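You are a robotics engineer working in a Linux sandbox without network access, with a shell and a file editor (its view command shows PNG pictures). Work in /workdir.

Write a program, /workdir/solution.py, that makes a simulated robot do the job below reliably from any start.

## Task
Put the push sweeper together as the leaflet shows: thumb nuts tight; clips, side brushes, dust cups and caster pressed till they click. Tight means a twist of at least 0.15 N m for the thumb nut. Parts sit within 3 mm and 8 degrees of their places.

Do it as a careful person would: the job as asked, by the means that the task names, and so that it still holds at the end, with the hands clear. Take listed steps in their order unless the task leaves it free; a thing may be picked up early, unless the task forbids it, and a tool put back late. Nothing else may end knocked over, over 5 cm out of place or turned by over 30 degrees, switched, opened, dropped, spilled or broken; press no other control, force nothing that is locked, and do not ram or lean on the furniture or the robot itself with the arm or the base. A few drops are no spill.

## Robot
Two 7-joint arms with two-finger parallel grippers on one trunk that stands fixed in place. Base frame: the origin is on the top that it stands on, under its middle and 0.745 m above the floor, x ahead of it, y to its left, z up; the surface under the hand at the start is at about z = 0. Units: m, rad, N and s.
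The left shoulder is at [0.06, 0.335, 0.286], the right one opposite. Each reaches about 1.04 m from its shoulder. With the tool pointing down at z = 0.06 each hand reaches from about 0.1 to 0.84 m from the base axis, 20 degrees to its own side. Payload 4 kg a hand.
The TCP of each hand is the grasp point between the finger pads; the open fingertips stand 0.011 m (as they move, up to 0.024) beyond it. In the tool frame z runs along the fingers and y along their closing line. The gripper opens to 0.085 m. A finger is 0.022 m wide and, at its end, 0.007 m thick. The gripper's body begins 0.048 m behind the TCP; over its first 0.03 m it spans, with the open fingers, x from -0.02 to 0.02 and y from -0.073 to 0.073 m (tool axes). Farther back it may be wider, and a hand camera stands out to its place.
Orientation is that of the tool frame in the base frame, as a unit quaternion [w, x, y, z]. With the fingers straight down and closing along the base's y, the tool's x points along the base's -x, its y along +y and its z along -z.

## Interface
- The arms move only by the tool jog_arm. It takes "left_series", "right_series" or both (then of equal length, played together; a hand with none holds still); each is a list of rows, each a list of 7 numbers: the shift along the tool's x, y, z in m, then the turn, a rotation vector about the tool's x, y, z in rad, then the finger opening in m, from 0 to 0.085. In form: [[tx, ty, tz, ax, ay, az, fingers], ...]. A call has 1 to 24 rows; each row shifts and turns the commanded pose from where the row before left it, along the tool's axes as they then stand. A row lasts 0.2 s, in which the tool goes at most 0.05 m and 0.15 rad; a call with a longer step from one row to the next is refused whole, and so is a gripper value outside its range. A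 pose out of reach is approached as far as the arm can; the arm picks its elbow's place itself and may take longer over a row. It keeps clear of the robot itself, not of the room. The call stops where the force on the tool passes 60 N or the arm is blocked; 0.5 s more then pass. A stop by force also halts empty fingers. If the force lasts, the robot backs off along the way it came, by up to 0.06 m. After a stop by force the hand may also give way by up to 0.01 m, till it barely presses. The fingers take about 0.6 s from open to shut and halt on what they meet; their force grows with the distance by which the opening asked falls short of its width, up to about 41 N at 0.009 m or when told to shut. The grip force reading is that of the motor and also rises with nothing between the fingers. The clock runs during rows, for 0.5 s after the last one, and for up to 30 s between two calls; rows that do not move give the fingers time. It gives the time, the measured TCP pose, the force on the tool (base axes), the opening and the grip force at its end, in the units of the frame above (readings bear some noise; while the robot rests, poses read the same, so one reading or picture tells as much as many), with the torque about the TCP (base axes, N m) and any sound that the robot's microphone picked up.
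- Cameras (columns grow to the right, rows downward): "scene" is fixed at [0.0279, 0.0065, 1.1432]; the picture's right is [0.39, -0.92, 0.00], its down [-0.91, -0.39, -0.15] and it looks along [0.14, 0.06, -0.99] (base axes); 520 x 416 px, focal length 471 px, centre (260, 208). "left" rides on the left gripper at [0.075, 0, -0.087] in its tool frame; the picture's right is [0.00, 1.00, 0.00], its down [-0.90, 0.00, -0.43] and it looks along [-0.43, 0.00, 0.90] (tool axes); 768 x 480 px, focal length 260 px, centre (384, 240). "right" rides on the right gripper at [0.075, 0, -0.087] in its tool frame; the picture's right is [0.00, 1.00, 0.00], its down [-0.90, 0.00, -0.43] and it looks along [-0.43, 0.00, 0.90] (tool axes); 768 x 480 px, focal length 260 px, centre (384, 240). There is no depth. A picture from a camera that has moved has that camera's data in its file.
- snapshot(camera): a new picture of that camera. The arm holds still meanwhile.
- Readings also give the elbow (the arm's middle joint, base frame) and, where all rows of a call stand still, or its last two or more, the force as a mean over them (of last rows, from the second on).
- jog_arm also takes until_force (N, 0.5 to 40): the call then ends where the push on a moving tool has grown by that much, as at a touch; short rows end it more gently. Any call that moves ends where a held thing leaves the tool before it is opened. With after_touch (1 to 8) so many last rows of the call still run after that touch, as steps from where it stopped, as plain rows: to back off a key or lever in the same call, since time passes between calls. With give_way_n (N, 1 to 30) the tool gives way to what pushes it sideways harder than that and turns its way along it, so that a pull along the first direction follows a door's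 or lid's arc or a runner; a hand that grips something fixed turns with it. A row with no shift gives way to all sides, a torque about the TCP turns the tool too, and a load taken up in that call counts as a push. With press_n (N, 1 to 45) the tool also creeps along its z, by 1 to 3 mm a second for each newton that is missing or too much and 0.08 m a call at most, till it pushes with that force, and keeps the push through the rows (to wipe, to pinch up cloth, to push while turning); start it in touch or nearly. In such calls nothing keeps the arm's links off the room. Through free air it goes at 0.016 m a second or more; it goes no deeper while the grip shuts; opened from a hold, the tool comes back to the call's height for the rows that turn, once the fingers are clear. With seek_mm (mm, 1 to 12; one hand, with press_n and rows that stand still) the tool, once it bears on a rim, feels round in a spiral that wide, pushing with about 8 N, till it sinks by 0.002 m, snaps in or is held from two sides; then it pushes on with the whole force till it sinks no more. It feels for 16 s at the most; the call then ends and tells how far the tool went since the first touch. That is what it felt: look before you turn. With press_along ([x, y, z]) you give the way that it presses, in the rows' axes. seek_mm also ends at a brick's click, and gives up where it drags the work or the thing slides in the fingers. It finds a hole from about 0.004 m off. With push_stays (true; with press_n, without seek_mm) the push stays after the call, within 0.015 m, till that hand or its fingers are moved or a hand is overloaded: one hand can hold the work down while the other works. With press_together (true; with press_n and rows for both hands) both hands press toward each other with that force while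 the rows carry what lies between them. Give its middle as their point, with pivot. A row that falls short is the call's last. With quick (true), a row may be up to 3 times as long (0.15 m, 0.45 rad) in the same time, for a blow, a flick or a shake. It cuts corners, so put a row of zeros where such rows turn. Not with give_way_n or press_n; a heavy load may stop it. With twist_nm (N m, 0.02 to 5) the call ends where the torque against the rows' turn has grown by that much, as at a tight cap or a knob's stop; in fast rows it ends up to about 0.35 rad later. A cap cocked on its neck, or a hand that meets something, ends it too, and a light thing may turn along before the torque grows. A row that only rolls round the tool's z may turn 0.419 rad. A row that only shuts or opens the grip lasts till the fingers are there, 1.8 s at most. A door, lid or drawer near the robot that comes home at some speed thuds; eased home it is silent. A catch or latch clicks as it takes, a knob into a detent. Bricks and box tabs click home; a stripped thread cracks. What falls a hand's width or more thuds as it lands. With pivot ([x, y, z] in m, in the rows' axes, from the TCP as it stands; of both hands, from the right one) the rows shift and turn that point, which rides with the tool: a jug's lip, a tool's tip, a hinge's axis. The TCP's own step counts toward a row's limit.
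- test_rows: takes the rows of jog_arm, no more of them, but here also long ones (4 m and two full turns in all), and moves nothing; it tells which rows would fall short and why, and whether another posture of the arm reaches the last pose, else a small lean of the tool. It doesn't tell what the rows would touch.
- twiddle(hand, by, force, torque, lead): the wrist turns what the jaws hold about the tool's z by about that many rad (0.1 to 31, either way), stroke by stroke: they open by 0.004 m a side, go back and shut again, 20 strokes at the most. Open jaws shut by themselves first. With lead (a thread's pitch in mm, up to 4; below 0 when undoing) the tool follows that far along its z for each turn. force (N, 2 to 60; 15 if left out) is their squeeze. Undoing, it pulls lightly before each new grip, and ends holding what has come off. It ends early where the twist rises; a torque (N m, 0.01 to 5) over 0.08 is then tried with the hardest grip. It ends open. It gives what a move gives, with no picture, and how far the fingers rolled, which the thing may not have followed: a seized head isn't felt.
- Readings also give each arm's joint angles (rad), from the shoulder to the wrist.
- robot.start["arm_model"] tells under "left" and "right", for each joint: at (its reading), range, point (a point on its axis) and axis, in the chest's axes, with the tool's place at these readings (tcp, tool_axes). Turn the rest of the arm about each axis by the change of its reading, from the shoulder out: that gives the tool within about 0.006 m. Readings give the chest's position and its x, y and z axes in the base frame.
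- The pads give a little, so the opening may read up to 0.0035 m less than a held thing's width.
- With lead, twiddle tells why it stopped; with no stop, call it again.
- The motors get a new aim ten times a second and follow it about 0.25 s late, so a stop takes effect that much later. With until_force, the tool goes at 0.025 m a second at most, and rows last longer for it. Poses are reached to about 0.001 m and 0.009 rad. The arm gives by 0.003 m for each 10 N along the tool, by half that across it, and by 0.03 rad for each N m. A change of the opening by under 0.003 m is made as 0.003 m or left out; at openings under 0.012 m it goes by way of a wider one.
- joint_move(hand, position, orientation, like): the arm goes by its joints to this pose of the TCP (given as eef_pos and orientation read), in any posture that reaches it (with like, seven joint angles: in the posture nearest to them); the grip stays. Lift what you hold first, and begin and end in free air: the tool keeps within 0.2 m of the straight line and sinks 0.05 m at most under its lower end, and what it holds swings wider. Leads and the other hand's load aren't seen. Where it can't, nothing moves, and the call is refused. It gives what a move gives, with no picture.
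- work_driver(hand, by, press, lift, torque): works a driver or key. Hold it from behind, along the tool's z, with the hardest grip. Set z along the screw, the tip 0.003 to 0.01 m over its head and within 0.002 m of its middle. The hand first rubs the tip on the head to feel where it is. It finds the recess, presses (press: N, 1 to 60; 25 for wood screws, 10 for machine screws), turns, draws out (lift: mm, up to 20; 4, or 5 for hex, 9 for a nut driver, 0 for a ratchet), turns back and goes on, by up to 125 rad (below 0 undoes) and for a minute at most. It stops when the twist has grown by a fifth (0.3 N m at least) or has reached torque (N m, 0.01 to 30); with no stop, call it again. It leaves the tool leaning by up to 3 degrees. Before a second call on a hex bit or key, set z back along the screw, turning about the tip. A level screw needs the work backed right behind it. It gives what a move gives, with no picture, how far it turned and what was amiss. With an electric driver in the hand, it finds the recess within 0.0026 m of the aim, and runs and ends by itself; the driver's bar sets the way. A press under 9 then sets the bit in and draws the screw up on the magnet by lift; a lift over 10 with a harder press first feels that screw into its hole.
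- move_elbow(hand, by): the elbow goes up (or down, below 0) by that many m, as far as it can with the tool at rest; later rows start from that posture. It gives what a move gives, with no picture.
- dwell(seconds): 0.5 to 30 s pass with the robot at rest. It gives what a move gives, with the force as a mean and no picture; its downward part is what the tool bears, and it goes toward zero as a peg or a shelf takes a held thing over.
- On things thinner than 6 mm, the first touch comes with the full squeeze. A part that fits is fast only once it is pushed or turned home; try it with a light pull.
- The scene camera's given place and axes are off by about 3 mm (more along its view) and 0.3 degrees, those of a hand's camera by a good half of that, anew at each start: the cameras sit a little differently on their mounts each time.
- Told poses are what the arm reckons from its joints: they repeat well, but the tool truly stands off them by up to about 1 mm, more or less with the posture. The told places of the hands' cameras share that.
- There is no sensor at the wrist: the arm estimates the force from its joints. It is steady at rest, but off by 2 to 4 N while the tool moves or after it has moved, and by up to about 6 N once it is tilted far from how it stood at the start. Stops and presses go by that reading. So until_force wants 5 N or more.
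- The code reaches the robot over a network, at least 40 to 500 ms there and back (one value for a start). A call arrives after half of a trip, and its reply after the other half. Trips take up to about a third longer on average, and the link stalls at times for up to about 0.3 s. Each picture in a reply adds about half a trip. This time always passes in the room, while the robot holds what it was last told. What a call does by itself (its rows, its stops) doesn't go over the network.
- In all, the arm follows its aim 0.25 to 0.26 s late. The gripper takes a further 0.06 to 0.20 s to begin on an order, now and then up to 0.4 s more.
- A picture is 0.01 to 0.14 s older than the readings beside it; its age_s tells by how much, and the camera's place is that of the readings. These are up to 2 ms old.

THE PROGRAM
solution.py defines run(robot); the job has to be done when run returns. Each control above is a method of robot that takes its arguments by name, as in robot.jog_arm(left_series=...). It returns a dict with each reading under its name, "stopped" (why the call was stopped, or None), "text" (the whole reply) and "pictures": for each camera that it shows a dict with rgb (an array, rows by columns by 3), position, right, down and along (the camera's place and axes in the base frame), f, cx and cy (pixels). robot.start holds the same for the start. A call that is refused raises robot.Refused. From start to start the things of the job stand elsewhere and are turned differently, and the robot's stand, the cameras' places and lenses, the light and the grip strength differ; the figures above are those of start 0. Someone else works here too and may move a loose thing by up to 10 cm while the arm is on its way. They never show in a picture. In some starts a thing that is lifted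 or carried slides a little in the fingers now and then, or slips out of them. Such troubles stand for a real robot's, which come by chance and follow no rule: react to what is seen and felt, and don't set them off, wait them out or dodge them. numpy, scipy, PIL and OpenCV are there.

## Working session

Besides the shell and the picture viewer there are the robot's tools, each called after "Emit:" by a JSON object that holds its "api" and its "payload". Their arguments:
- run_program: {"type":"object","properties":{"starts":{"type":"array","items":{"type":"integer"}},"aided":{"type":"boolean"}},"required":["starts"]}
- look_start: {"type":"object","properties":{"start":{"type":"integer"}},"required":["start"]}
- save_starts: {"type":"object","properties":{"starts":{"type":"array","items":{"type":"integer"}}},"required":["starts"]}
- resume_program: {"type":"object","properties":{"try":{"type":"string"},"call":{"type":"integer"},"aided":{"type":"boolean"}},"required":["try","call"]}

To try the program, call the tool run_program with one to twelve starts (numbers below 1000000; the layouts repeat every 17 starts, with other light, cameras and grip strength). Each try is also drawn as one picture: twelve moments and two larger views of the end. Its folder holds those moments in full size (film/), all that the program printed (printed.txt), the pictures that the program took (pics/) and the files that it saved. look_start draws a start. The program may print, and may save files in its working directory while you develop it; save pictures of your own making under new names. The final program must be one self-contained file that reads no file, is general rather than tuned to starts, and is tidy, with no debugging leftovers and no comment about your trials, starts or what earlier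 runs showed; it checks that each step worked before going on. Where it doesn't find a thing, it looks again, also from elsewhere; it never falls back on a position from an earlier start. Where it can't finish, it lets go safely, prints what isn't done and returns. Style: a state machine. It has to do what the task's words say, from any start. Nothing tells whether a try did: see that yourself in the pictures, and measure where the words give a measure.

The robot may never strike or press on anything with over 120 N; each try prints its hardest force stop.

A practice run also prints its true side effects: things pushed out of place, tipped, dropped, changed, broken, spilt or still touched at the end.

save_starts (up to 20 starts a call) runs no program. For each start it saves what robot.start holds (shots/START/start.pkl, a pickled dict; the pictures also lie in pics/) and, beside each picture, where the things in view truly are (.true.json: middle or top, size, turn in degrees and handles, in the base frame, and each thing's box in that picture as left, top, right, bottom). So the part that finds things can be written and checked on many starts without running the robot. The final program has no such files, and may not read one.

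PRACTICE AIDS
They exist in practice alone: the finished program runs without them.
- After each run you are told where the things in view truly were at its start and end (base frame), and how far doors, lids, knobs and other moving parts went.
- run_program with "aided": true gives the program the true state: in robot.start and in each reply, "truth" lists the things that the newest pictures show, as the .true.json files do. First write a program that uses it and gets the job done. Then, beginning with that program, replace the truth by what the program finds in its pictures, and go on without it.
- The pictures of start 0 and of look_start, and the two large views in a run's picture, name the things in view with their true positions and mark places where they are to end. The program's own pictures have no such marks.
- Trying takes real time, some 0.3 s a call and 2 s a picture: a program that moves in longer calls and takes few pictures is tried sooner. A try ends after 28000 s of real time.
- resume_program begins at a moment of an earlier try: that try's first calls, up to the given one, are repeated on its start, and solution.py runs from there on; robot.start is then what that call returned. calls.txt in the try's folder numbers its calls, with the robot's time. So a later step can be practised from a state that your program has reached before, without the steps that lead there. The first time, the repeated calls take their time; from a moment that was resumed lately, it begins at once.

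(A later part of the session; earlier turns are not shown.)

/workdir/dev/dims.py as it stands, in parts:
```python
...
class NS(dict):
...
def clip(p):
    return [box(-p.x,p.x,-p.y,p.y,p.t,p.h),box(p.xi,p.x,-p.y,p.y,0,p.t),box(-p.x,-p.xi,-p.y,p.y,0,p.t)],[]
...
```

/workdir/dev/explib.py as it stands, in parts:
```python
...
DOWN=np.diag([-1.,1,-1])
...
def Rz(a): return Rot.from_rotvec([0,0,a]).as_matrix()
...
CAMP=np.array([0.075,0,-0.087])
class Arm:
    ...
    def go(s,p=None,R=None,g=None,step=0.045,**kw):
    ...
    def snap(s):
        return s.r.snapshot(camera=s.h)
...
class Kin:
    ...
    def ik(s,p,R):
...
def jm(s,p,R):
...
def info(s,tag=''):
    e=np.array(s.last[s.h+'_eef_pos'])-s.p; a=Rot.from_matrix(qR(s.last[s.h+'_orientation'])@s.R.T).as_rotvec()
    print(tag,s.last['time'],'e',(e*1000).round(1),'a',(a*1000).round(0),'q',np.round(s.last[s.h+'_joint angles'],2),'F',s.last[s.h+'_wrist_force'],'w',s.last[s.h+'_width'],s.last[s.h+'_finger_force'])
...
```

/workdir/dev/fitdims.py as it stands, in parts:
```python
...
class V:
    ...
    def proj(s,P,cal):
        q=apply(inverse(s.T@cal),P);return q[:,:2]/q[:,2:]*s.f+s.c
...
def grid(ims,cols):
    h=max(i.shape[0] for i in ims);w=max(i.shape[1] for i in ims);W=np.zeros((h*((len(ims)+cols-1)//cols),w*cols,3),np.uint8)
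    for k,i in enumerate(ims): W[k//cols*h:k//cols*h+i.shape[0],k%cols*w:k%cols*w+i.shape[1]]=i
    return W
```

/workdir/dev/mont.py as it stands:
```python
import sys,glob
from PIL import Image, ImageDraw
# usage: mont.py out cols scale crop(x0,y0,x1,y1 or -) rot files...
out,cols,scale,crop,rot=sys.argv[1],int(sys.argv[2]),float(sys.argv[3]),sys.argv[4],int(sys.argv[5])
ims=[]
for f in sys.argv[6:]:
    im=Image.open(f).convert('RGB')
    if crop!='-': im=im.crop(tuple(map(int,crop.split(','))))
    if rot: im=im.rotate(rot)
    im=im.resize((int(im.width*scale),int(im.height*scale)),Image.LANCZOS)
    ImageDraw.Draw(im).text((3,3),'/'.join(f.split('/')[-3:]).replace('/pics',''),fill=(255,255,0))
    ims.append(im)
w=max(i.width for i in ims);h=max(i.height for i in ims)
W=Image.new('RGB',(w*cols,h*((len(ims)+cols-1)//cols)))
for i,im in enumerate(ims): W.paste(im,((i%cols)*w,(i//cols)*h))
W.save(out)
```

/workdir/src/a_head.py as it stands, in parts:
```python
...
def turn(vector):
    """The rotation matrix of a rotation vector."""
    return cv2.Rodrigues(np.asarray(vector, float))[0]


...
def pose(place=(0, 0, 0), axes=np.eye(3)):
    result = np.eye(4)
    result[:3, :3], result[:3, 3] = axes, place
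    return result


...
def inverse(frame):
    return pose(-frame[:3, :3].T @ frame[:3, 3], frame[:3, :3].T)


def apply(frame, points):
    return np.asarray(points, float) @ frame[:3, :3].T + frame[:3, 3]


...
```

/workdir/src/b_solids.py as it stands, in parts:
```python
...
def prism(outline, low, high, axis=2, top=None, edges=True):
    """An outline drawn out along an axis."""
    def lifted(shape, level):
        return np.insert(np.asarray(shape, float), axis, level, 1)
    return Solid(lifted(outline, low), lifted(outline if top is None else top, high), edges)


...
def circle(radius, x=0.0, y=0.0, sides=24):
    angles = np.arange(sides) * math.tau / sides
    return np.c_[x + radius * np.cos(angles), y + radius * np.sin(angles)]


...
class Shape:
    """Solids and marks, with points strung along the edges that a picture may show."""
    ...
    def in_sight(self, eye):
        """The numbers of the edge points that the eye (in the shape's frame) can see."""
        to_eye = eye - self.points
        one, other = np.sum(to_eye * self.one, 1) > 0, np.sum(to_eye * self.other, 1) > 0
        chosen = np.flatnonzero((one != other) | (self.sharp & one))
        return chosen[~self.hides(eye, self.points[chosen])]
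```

```bash
cd /workdir; ls runs/004_start0 runs/004_start0/pics runs/006_start34/pics runs/008_start17/pics shots shots/0 shots/0/pics; python -c "
import pickle
s=pickle.load(open('shots/0/start.pkl','rb'))
print(s.keys()); print(s['text'][:3000]); print(s['arm_model']['left'])
"; cat shots/0/pics/*scene*.true.json | head -c 2500
```

```text
runs/004_start0:
calls.txt
film
film.png
pics
printed.txt
solution.py

runs/004_start0/pics:
000_left.json
000_left.png
000_right.json
000_right.png
000_scene.json
000_scene.png
005_left.json
005_left.png
007_left.json
007_left.png
009_left.json
009_left.png
011_left.json
011_left.png
014_left.json
014_left.png
016_left.json
016_left.png
018_left.json
018_left.png
021_left.json
021_left.png
023_left.json
023_left.png
027_left.json
027_left.png
029_left.json
029_left.png
032_left.json
032_left.png
034_left.json
034_left.png
036_left.json
036_left.png
039_left.json
039_left.png
041_left.json
041_left.png
043_left.json
043_left.png
045_left.json
045_left.png
048_left.json
048_left.png
050_left.json
050_left.png
053_left.json
053_left.png
055_left.json
055_left.png
058_left.json
058_left.png
060_left.json
060_left.png
062_left.json
062_left.png
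065_left.json
065_left.png

runs/006_start34/pics:
000_left.json
000_left.png
000_right.json
000_right.png
000_scene.json
000_scene.png
003_right.json
003_right.png
006_right.json
006_right.png
008_right.json
008_right.png
010_right.json
010_right.png
012_right.json
012_right.png
017_right.json
017_right.png
019_right.json
019_right.png
022_right.json
022_right.png
026_right.json
026_right.png
028_right.json
028_right.png
031_right.json
031_right.png
033_right.json
033_right.png
037_right.json
037_right.png
039_right.json
039_right.png
042_right.json
042_right.png
044_right.json
044_right.png
051_left.json
051_left.png
053_left.json
053_left.png
056_left.json
056_left.png
058_left.json
058_left.png
060_left.json
060_left.png
064_left.json
064_left.png
066_left.json
066_left.png
069_left.json
069_left.png
071_left.json
071_left.png
073_left.json
073_left.png
077_left.json
077_left.png
079_left.json
079_left.png
082_left.json
082_left.png
084_left.json
084_left.png
088_left.json
088_left.png
090_left.json
090_left.png
093_left.json
093_left.png
095_left.json
095_left.png
099_left.json
099_left.png
101_left.json
101_left.png
103_left.json
103_left.png
106_left.json
106_left.png
109_left.json
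109_left.png
112_left.json
112_left.png
114_left.json
114_left.png

runs/008_start17/pics:
000_left.json
000_left.png
000_right.json
000_right.png
000_scene.json
000_scene.png
005_right.json
005_right.png
007_right.json
007_right.png
010_right.json
010_right.png
013_left.json
013_left.png
015_left.json
015_left.png
018_left.json
018_left.png

shots:
0
1
10
11
12
13
14
15
16
17
2
23
3
34
4
40
5
500000
6
7
8
9
999999

shots/0:
pics
start.pkl

shots/0/pics:
000_left.json
000_left.png
000_left.true.json
000_right.json
000_right.png
000_right.true.json
000_scene.json
000_scene.png
000_scene.true.json
dict_keys(['stopped', 'text', 'time', 'left_eef_pos', 'left_orientation', 'left_wrist_force', 'left_moment', 'left_width', 'left_finger_force', 'left_joint angles', 'left_elbow', 'right_eef_pos', 'right_orientation', 'right_wrist_force', 'right_moment', 'right_width', 'right_finger_force', 'right_joint angles', 'right_elbow', 'chest position', 'chest axes', 'pictures', 'arm_model'])
time: 0.0
left_eef_pos: [0.4181, 0.1924, 0.3296]
left_orientation: [0.0, 0.0, 1.0, 0.0]
left_wrist_force: [0.0, 0.0, 0.0]
left_moment: [0.0, 0.0, 0.0]
left_width: 0.0852
left_finger_force: 0.0
left_joint angles: [-0.051, 0.216, -0.52, 1.571, 0.108, 1.382, 2.663]
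left_elbow: [0.1471, 0.3409, 0.697]
right_eef_pos: [0.4138, -0.2015, 0.3433]
right_orientation: [0.001, 0.0, 1.0, 0.0]
right_wrist_force: [0.0, 0.0, 0.0]
right_moment: [0.0, 0.0, 0.0]
right_width: 0.0852
right_finger_force: 0.0
right_joint angles: [-0.536, 0.38, -1.255, 1.543, 0.363, 1.48, 2.41]
right_elbow: [0.1852, -0.415, 0.6789]
chest position: [0.0002, 0.0001, 0.2861]
chest axes: [[1.0, 0.0, 0.0], [0.0, 1.0, 0.0], [0.0, 0.0, 1.0]]
{'at': [-0.05149, 0.21677, -0.51958, 1.57132, 0.10908, 1.38248, 2.66337], 'range': [[-3.05433, 3.05433], [-2.19911, 2.19911], [-3.05433, 3.05433], [0.03491, 2.53073], [-3.05433, 3.05433], [-2.04204, 2.04204], [-3.05433, 3.05433]], 'point': [[0.06, 0.33, -0.1283], [0.0597, 0.3354, 0.0], [0.1046, 0.3441, 0.2055], [0.1469, 0.3407, 0.4116], [0.3259, 0.2408, 0.3733], [0.4182, 0.1927, 0.3535], [0.4181, 0.1926, 0.186]], 'axis': [[0.0, 0.0, -1.0], [-0.0515, 0.9987, 0.0], [0.2147, 0.0111, 0.9766], [0.4396, 0.8918, -0.1068], [0.872, -0.4522, -0.1872], [0.4604, 0.8877, 0.0001], [0.0, 0.0001, -1.0]], 'slides': [False, False, False, False, False, False, False], 'tcp': [0.4181, 0.1926, 0.044], 'tool_axes': [[-1.0, 0.0002, 0.0], [0.0002, 1.0, 0.0001], [0.0, 0.0001, -1.0]]}
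{"time_s": 0.0, "things": [{"name": "sweeper shell", "centre": [0.304, 0.04, 0.023], "size": [0.274, 0.19, 0.046], "yaw": -90.0, "tilt": 0, "foot_top_z": [0.0, 0.047], "box": [228, 122, 353, 228]}, {"name": "small gear", "centre": [0.125, 0.071, 0.01], "size": [0.027, 0.027, 0.02], "yaw": -119.0, "tilt": 0, "foot_top_z": [0.0, 0.02], "box": [245, 231, 255, 242]}, {"name": "middle gear", "centre": [0.416, 0.458, 0.01], "size": [0.031, 0.031, 0.02], "yaw": -157.0, "tilt": 0, "foot_top_z": [0.0, 0.02], "box": [150, 67, 163, 80]}, {"name": "large gear", "centre": [0.341, 0.417, 0.019], "size": [0.043, 0.043, 0.038], "yaw": -75.0, "tilt": 0, "foot_top_z": [0.0, 0.038], "box": [150, 97, 167, 113]}, {"name": "sweeper wheel", "centre": [0.453, -0.277, 0.033], "size": [0.029, 0.052, 0.052], "yaw": -88.0, "tilt": 15, "foot_top_z": [0.001, 0.065], "box": [428, 157, 443, 178]}, {"name": "small gear", "centre": [0.233, -0.191, 0.01], "size": [0.027, 0.027, 0.02], "yaw": -22.0, "tilt": 0, "foot_top_z": [0.0, 0.02], "box": [361, 232, 373, 244]}, {"name": "middle gear", "centre": [0.286, -0.309, 0.01], "size": [0.031, 0.031, 0.02], "yaw": 62.0, "tilt": 0, "foot_top_z": [0.0, 0.02], "box": [413, 231, 427, 244]}, {"name": "large gear", "centre": [0.146, -0.079, 0.019], "size": [0.043, 0.043, 0.038], "yaw": 55.0, "tilt": 0, "foot_top_z": [0.0, 0.038], "box": [302, 244, 320, 262]}, {"name": "sweeper wheel", "centre": [0.454, -0.33, 0.033], "size": [0.029, 0.052, 0.052], "yaw": -88.0, "tilt": 15, "foot_top_z": [0.001, 0.065], "box": [449, 165, 464, 186]}, {"name": "brush roller", "centre": [0.45, -0.171, 0.033], "size": [0.148, 0.043, 0.043], "yaw": -88.0, "tilt": 15, "foot_top_z": [0.007, 0.059], "box": [365, 135, 423, 169]}, {"name": "lint comb", "centre": [0.196, 0.271, 0.019], "size": [0.092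, 0.01, 0.037], "yaw": -149.0, "tilt": 0, "foot_top_z": [0.0, 0.037], "box": [182, 158, 192, 197]}, {"name": "gear cover", "centre": [0.452, 0.047, 0.013], "size": [0.234, 0.046, 0.006], "yaw": -96.0, "tilt": 0, "foot_top_z": [0.01, 0.016], "box": [266, 92, 355, 149]}, {"name": "axle clip", "centre": [0.156, 0.366, 0.008], "size": [0.034, 0.027, 0.016], "yaw": 148.0, "tilt": 0, "foot_top_z": [0.0, 0.016], "box": [136, 169, 154, 187]}, {"name": "dust cup", "centre": [0.454, 0.384, 0.017], "size": [0.087, 0.04, 0.034], "yaw": -166.0, "tilt": 0, "foot_top_z": [0.0, 0.034], "box": [176, 49, 200, 89]}, {"name": "thumb nut", "centre": [0.21, 0.35, 0.008], "size": [0.025, 0.025, 0.016], "yaw":
```

View /workdir/start0/pics/000_scene.png

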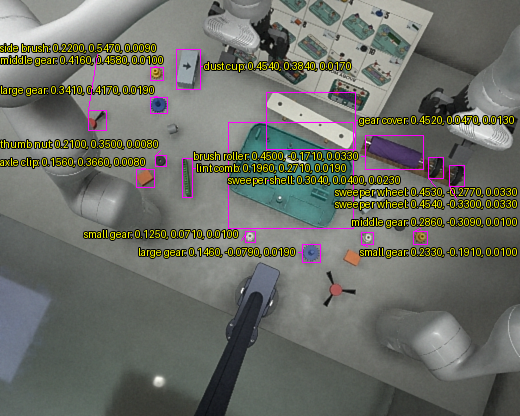

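View /workdir/start0/pics/000_left.png

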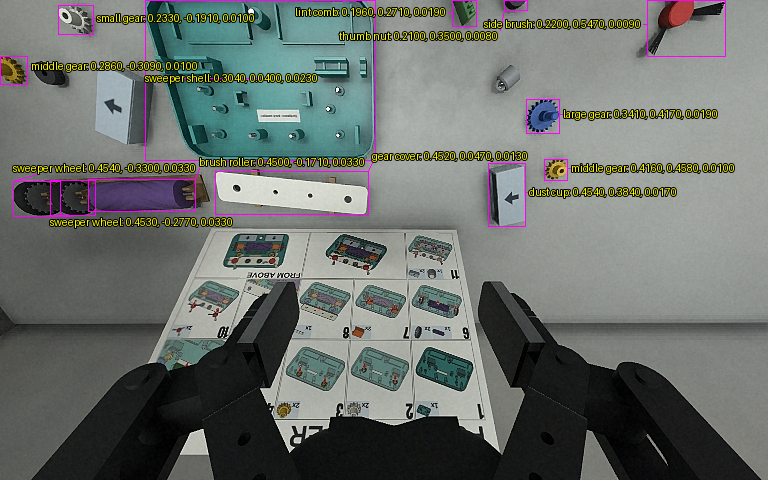

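```bash
cd /workdir; ls v | head -100; python dev/mont.py v/lay.png 4 0.95 - 0 shots/{0,1,2,3,4,5,6,7,8,9,10,11}/pics/000_scene.png; python dev/mont.py v/lay2.png 3 1 - 0 shots/{12,13,14,15,16}/pics/000_scene.png
```

```text
a.png
b.png
```

View /workdir/runs/004_start0/pics/007_left.png

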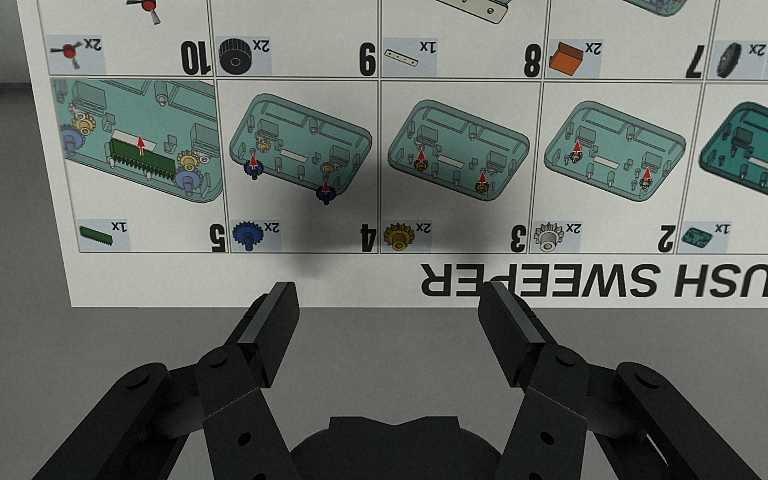

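```bash
cd /workdir; python dev/mont.py v/a.png 2 1.3 0,0,768,310 180 runs/004_start0/pics/{009,011,014,016,018,021}_left.png
```

```text
(no output)
```

View /workdir/v/a.png

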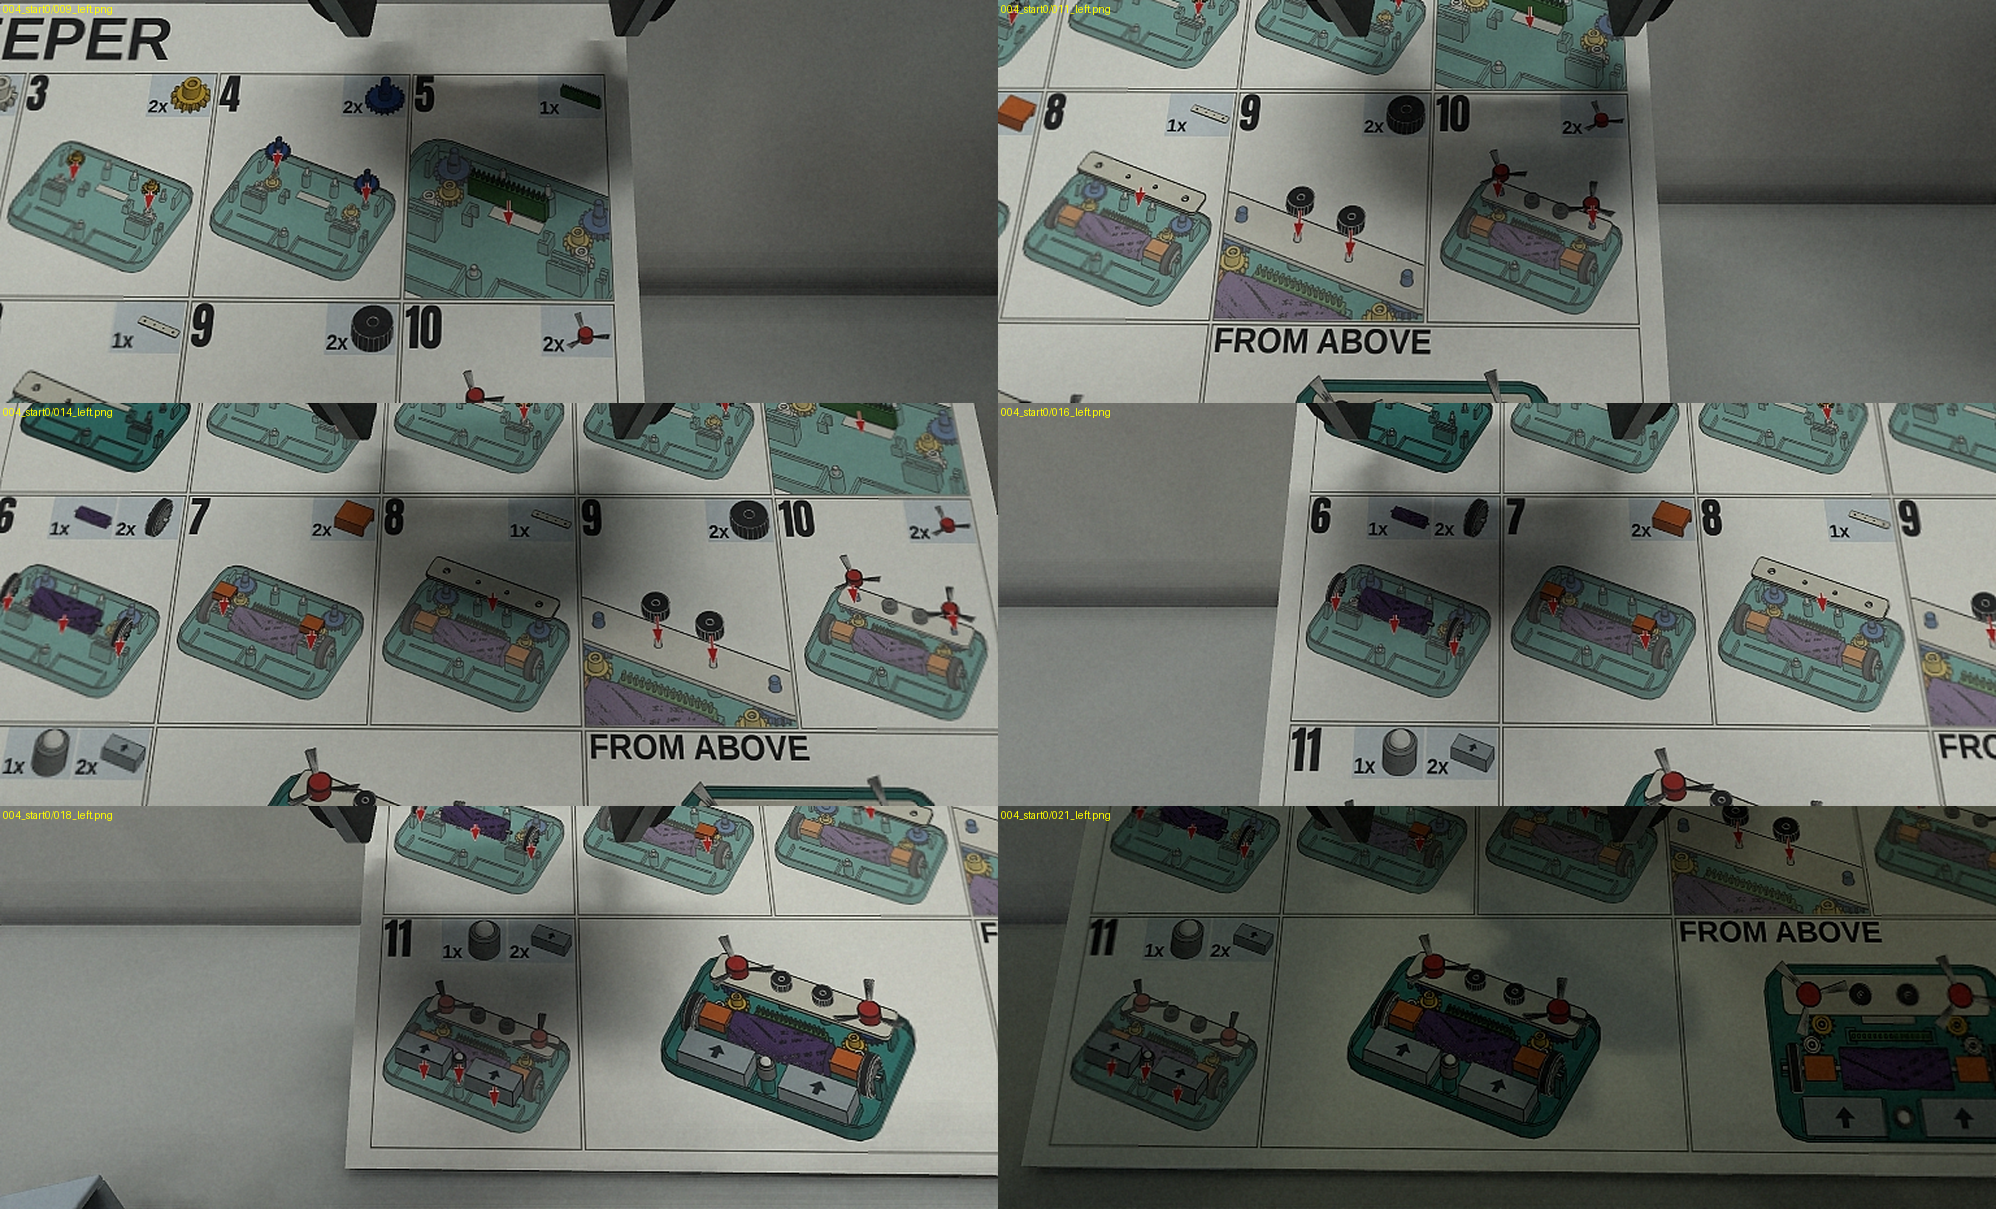

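View /workdir/v/lay.png

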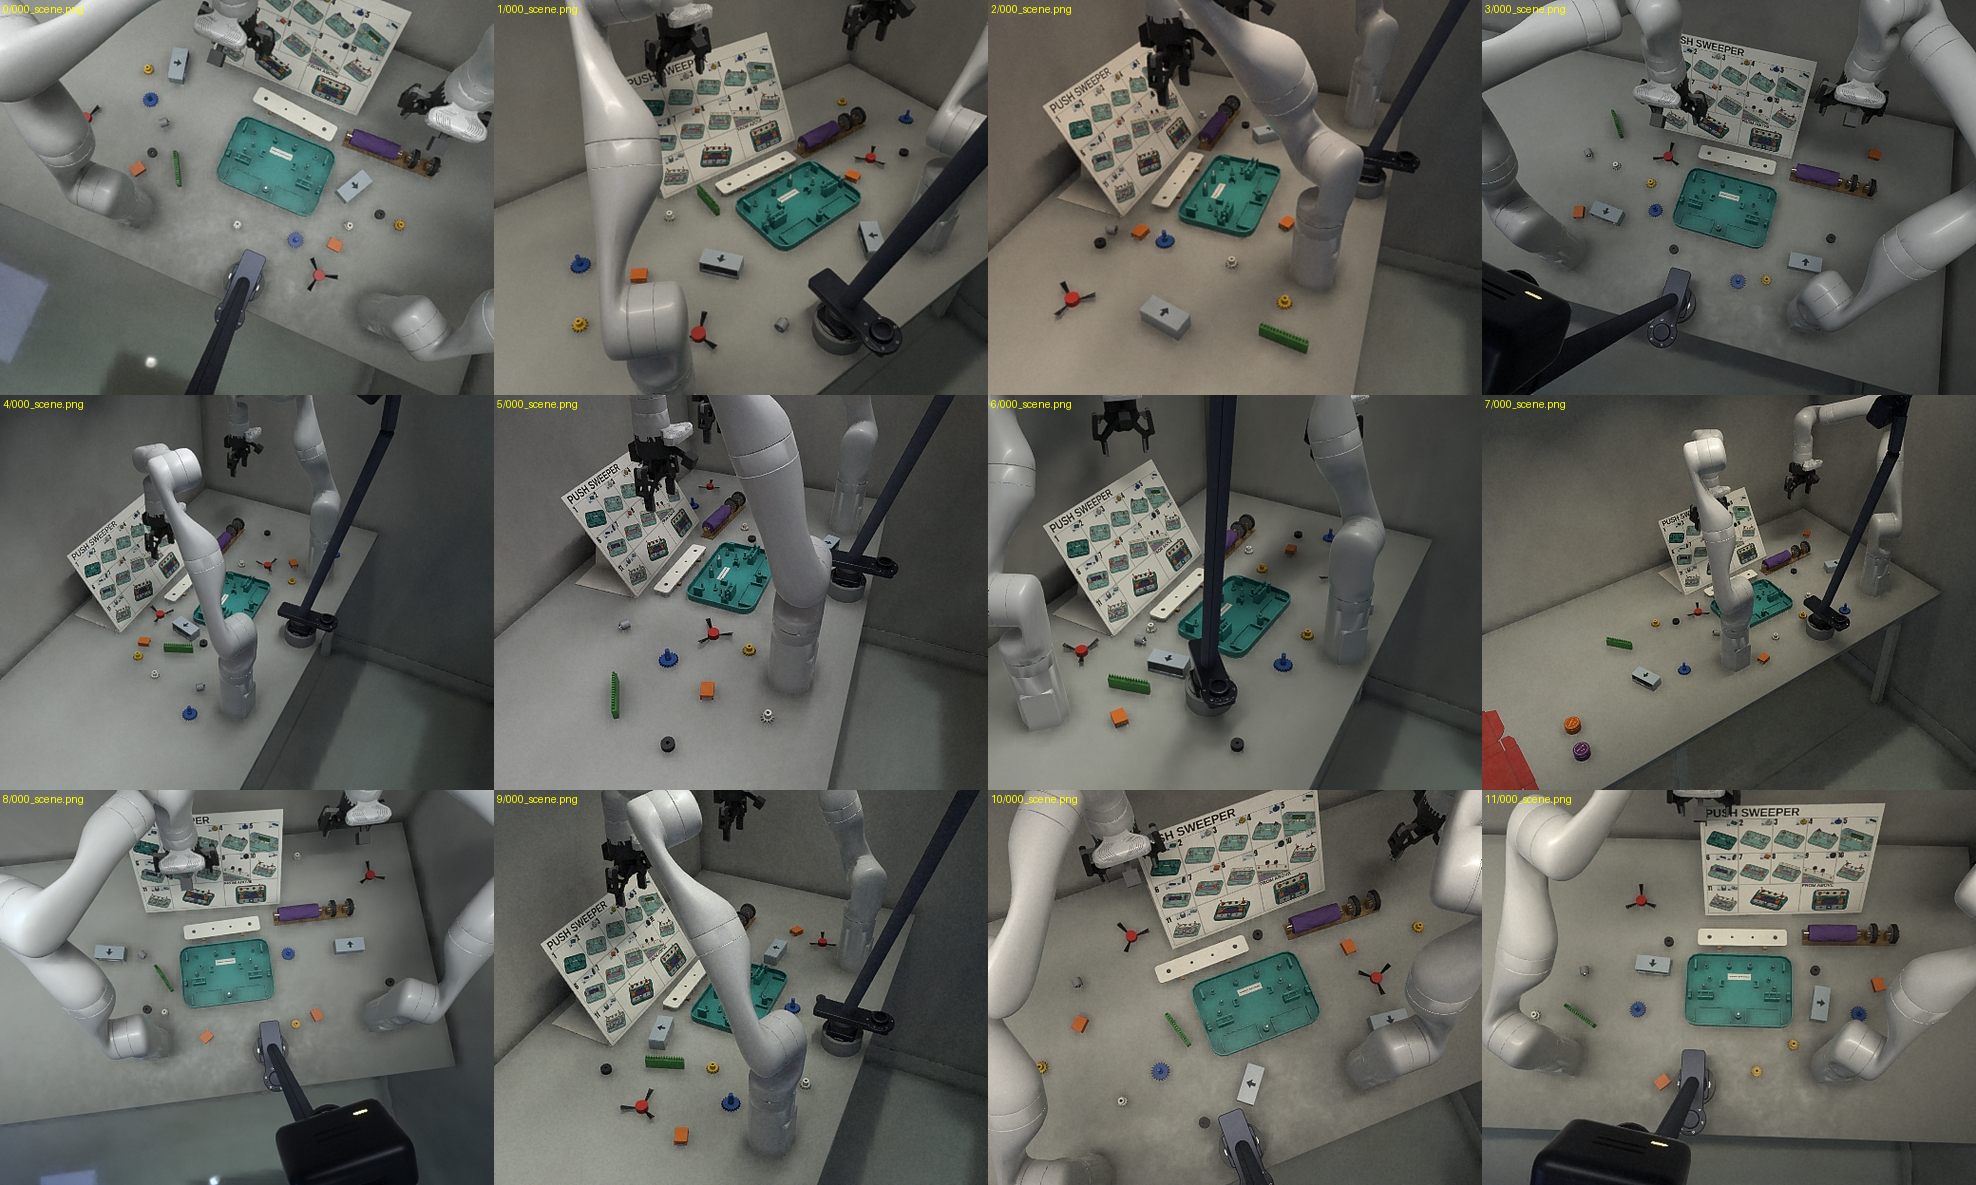

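```bash
cd /workdir; cat > dev/e2.py <<'EOF'
def run(robot):
    L=Arm(robot,'left'); Rr=Arm(robot,'right')
    for A in (L,Rr): A.go(A.p*[1,1,0]+[0,0,0.35])
    Rr.jm([0.36,-0.22,0.30],Rz(math.pi)@DOWN); Rr.info('R')
    along=np.array([0,-1,0.]);down=np.array([0,0,1.])
    z=0.902*along-0.4315*down;x=-0.4315*along-0.902*down
    R=np.c_[x,np.cross(z,x),z]
    U,_,W=np.linalg.svd(R);R=U@W
    for sp in (0,):
        cam=np.array([0.36,0.0,0.31])
        q=L.k.ik(cam-R@CAMP,R) if hasattr(L,'k') else Kin(robot.start,'left').ik(cam-R@CAMP,R)
        print('q',q)
        if q is None or abs(q[6])>2.9:
            down=-down;z=0.902*along-0.4315*down;x=-0.4315*along-0.902*down
            R=np.c_[x,np.cross(z,x),z];U,_,W=np.linalg.svd(R);R=U@W
            cam=np.array([0.36,0.02,0.36])
        print(L.jm(cam-R@CAMP,R)); L.info('L')
    for sp in (math.pi,math.pi/2):
        Rr.jm([0.36,-0.22,0.30],Rz(sp)@DOWN); Rr.info('R')
        for g in ((0.085,0.02) if sp>2 else (0.085,0.07,0.055,0.04,0.03,0.02,0.012,0.0)):
            Rr.go(g=g); Rr.go(g=g); Rr.info(str(g)); L.snap(); Rr.snap()
    Rr.go(g=0.04)
    for dz in (-0.10,):
      for sp in (math.pi,math.pi/2):
        Rr.jm([0.36,-0.22,0.30+dz],Rz(sp)@DOWN); Rr.info('R'); L.snap()
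    print(Rr.last['text'])
EOF
cat dev/explib.py dev/e2.py > solution.py
```

```text
(no output)
```

Emit:
{"api": "run_program", "payload": {"starts": [0]}}

```text
start 0: the program ran to its end; ended at 66 s after 51 calls; force stops 0; side effects: none; picture: runs/009_start0/film.png
truly, at the start (base frame, m): sweeper shell middle [0.304, 0.04, 0.023], turned -90.0 degrees; small gear middle [0.125, 0.071, 0.01], turned -119.0 degrees; middle gear middle [0.416, 0.458, 0.01], turned -157.0 degrees; large gear middle [0.341, 0.417, 0.019], turned -75.0 degrees; sweeper wheel middle [0.453, -0.277, 0.033], turned -88.0 degrees; small gear middle [0.233, -0.191, 0.01], turned -22.0 degrees; middle gear middle [0.286, -0.309, 0.01], turned 62.0 degrees; large gear middle [0.146, -0.079, 0.019], turned 55.0 degrees; sweeper wheel middle [0.454, -0.33, 0.033], turned -88.0 degrees; brush roller middle [0.45, -0.171, 0.033], turned -88.0 degrees; lint comb middle [0.196, 0.271, 0.019], turned -149.0 degrees; gear cover middle [0.452, 0.047, 0.013], turned -96.0 degrees; axle clip middle [0.156, 0.366, 0.008], turned 148.0 degrees; dust cup middle [0.454, 0.384, 0.017], turned -166.0 degrees; thumb nut middle [0.21, 0.35, 0.008], turned 87.0 degrees; side brush middle [0.22, 0.547, 0.009], turned 124.0 degrees
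truly, at the end (base frame, m): sweeper shell middle [0.304, 0.04, 0.023], turned -90.0 degrees; small gear middle [0.125, 0.071, 0.01], turned -119.0 degrees; large gear middle [0.341, 0.417, 0.019], turned -75.0 degrees; sweeper wheel middle [0.453, -0.277, 0.033], turned -88.0 degrees; small gear middle [0.233, -0.191, 0.01], turned -22.0 degrees; middle gear middle [0.286, -0.309, 0.01], turned 62.0 degrees; large gear middle [0.146, -0.079, 0.019], turned 55.0 degrees; sweeper wheel middle [0.454, -0.33, 0.033], turned -88.0 degrees; brush roller middle [0.45, -0.171, 0.033], turned -88.0 degrees; lint comb middle [0.196, 0.271, 0.019], turned -149.0 degrees; gear cover middle [0.452, 0.047, 0.013], turned -96.0 degrees; axle clip middle [0.156, 0.366, 0.008], turned 148.0 degrees; dust cup middle [0.454, 0.384, 0.017], turned -166.0 degrees; thumb nut middle [0.21, 0.35, 0.008], turned 87.0 degrees; axle clip middle [0.174, -0.175, 0.008], turned -95.0 degrees; dust cup middle [0.33, -0.164, 0.017], turned 152.0 degrees
-1.55  0.92 -0.92] F [-1.4, 3.9, -0.5] w 0.0852 0.0
R 22.6 e [ 0.3  0.  -0.3] a [-4.  4.  0.] q [ 0.25  0.06 -0.1   1.83  0.01  1.26 -0.36] F [0.8, -1.2, -1.7] w 0.0852 0.1
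0.085 24.3 e [ 0.3  0.  -0.3] a [-4.  4.  0.] q [ 0.25  0.06 -0.1   1.83  0.01  1.26 -0.36] F [0.6, -1.2, -1.8] w 0.0852 0.1
0.02 27.1 e [ 0.3  0.  -0.3] a [-4.  4.  0.] q [ 0.25  0.06 -0.1   1.83  0.01  1.26 -0.36] F [0.4, -1.2, -1.7] w 0.02 0.0
R 33.0 e [ 0.2  0.1 -0.1] a [ 3. -0.  3.] q [ 0.3   0.05 -0.05  1.83  0.    1.26 -1.92] F [1.3, -0.7, -1.5] w 0.02 0.1
0.085 35.3 e [ 0.2  0.1 -0.1] a [ 1. -1.  3.] q [ 0.3   0.05 -0.05  1.83  0.    1.26 -1.92] F [1.5, -0.6, -1.3] w 0.0852 0.0
0.07 37.7 e [ 0.2  0.1 -0.1] a [ 1. -1.  3.] q [ 0.3   0.05 -0.05  1.83  0.    1.26 -1.92] F [1.5, -0.7, -1.5] w 0.0704 0.0
0.055 40.2 e [ 0.2  0.1 -0.1] a [ 1. -1.  3.] q [ 0.3   0.05 -0.05  1.83  0.    1.26 -1.92] F [1.4, -0.6, -1.6] w 0.0552 0.0
0.04 42.6 e [ 0.2  0.1 -0.1] a [ 1. -1.  3.] q [ 0.3   0.05 -0.05  1.83  0.    1.26 -1.92] F [1.4, -0.7, -1.4] w 0.0404 0.1
0.03 45.0 e [ 0.2  0.1 -0.1] a [ 1. -1.  3.] q [ 0.3   0.05 -0.05  1.83  0.    1.26 -1.92] F [1.2, -0.6, -1.4] w 0.0304 0.0
0.02 47.4 e [ 0.2  0.1 -0.1] a [ 1. -1.  3.] q [ 0.3   0.05 -0.05  1.83  0.    1.26 -1.92] F [1.4, -0.7, -1.5] w 0.0204 0.1
0.012 50.2 e [ 0.2  0.1 -0.1] a [ 1. -1.  3.] q [ 0.3   0.05 -0.05  1.83  0.    1.26 -1.92] F [1.5, -0.6, -1.4] w 0.0124 0.1
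0.0 52.6 e [ 0.2  0.1 -0.1] a [ 1. -1.  3.] q [ 0.3   0.05 -0.05  1.83  0.    1.26 -1.92] F [1.4, -0.6, -1.4] w 0.0 30.5
R 59.7 e [ 0.1 -0.1  0.2] a [ 2.  2. -6.] q [ 0.33  0.17 -0.01  2.06  0.    0.92 -0.35] F [1.0, -0.6, -0.4] w 0.04 0.0
R 65.3 e [-0.3  0.1 -0.6] a [ 3. -0. -3.] q [ 0.38  0.17  0.04  2.06 -0.01  0.92 -1.91] F [1.8, -0.3, -0.3] w 0.04 0.0
time: 65.3
left_eef_pos: [0.36, -0.1109, 0.3399]
left_orientation: [0.379, 0.599, 0.595, -0.378]
left_wrist_force: [-1.6, 3.9, -0.8]
left_moment: [-0.39, 0.18, 0.42]
left_width: 0.0852
left_finger_force: 0.1
left_joint angles: [0.478, 0.276, -0.014, 2.063, -1.553, 0.92, -0.915]
left_elbow: [0.164, 0.282, 0.691]
right_eef_pos: [0.3597, -0.2199, 0.1994]
right_orientation: [0.001, -0.706, 0.708, 0.001]
right_wrist_force: [1.8, -0.3, -0.3]
right_moment: [0.05, 0.29, -0.07]
right_width: 0.04
right_finger_force: 0.0
right_joint angles: [0.384, 0.166, 0.044, 2.061, -0.012, 0.915, -1.906]
right_elbow: [0.127, -0.3091, 0.7009]
chest position: [0.0002, 0.0001, 0.2861]
chest axes: [[1.0, 0.0, 0.0], [0.0, 1.0, 0.0], [0.0, 0.0, 1.0]]
```

```bash
cd /workdir; ls runs/009_start0/pics/*.png | tr '\n' ' '; cat > dev/grip.py <<'EOF'
from fitdims import *
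def finger(w):
    y=37-(85.4-w)/2; tip=11+math.sqrt(57.5**2-y*y)-44
    return tip
def hand(p):
    w=p.w;tip=finger(w);S=[]
    for s in (1,-1):
        h=w/2
        S.append(prism([(s*h,tip),(s*(h+7),tip),(s*(h+8),tip-37.5),(s*h,tip-37.5)],-11,11,0))
        S.append(prism([(s*(h+7),tip-37.5),(s*(h+7),tip-20),(s*(h+32),tip-47),(s*(h+30),tip-58),(s*(h+3),tip-50)],-13.5,13.5,0))
    S.append(box(-30,30,-38,38,-100,-63))
    S.append(rod(38,-150,-100))
    S.append(rod(46,-250,-150))
    S.append(box(64,88,-21,21,-115,-87))
    return S,[]
if __name__=='__main__':
  fs=sorted(glob.glob('../runs/009_start0/pics/*_left.png'))[1:]
  poses=[(0.3,math.pi,85),(0.3,math.pi,20)]+[(0.3,math.pi/2,w) for w in (85,70,55,40,30,20,12,0)]+[(0.2,math.pi,40),(0.2,math.pi/2,40)]
  ims=[]
  for k in (0,2,5,8,10,11):
    z,sp,w=poses[k];v=V(fs[k]);T=pose([0.3602,-0.22,z],turn(EZ*sp)@np.diag([-1.,1,-1]))
    im=cv2.resize(np.clip(v.bgr[:330,234:534]*1.8,0,255).astype(np.uint8),None,fx=2.2,fy=2.2,interpolation=cv2.INTER_CUBIC)
    sh=Shape(*hand(NS(w=w)),spacing=3);i=sh.in_sight(apply(inverse(T),v.T[:3,3]));uv=v.proj(apply(T,sh.points[i]),np.eye(4))
    for q in (uv-[234,0]+0.5)*2.2: cv2.circle(im,tuple((q*16).astype(int).tolist()),14,(0,0,255),-1,cv2.LINE_AA,4)
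    ims.append(im)
  cv2.imwrite('../v/a.png',grid(ims,3))
EOF
cd dev; python grip.py
```

```text
runs/009_start0/pics/000_left.png runs/009_start0/pics/000_right.png runs/009_start0/pics/000_scene.png runs/009_start0/pics/010_left.png runs/009_start0/pics/011_right.png runs/009_start0/pics/015_left.png runs/009_start0/pics/016_right.png runs/009_start0/pics/021_left.png runs/009_start0/pics/022_right.png runs/009_start0/pics/025_left.png runs/009_start0/pics/026_right.png runs/009_start0/pics/030_left.png runs/009_start0/pics/031_right.png runs/009_start0/pics/034_left.png runs/009_start0/pics/035_right.png runs/009_start0/pics/039_left.png runs/009_start0/pics/040_right.png runs/009_start0/pics/043_left.png runs/009_start0/pics/044_right.png runs/009_start0/pics/048_left.png runs/009_start0/pics/049_right.png runs/009_start0/pics/052_left.png runs/009_start0/pics/053_right.png runs/009_start0/pics/058_left.png runs/009_start0/pics/061_left.png 
```

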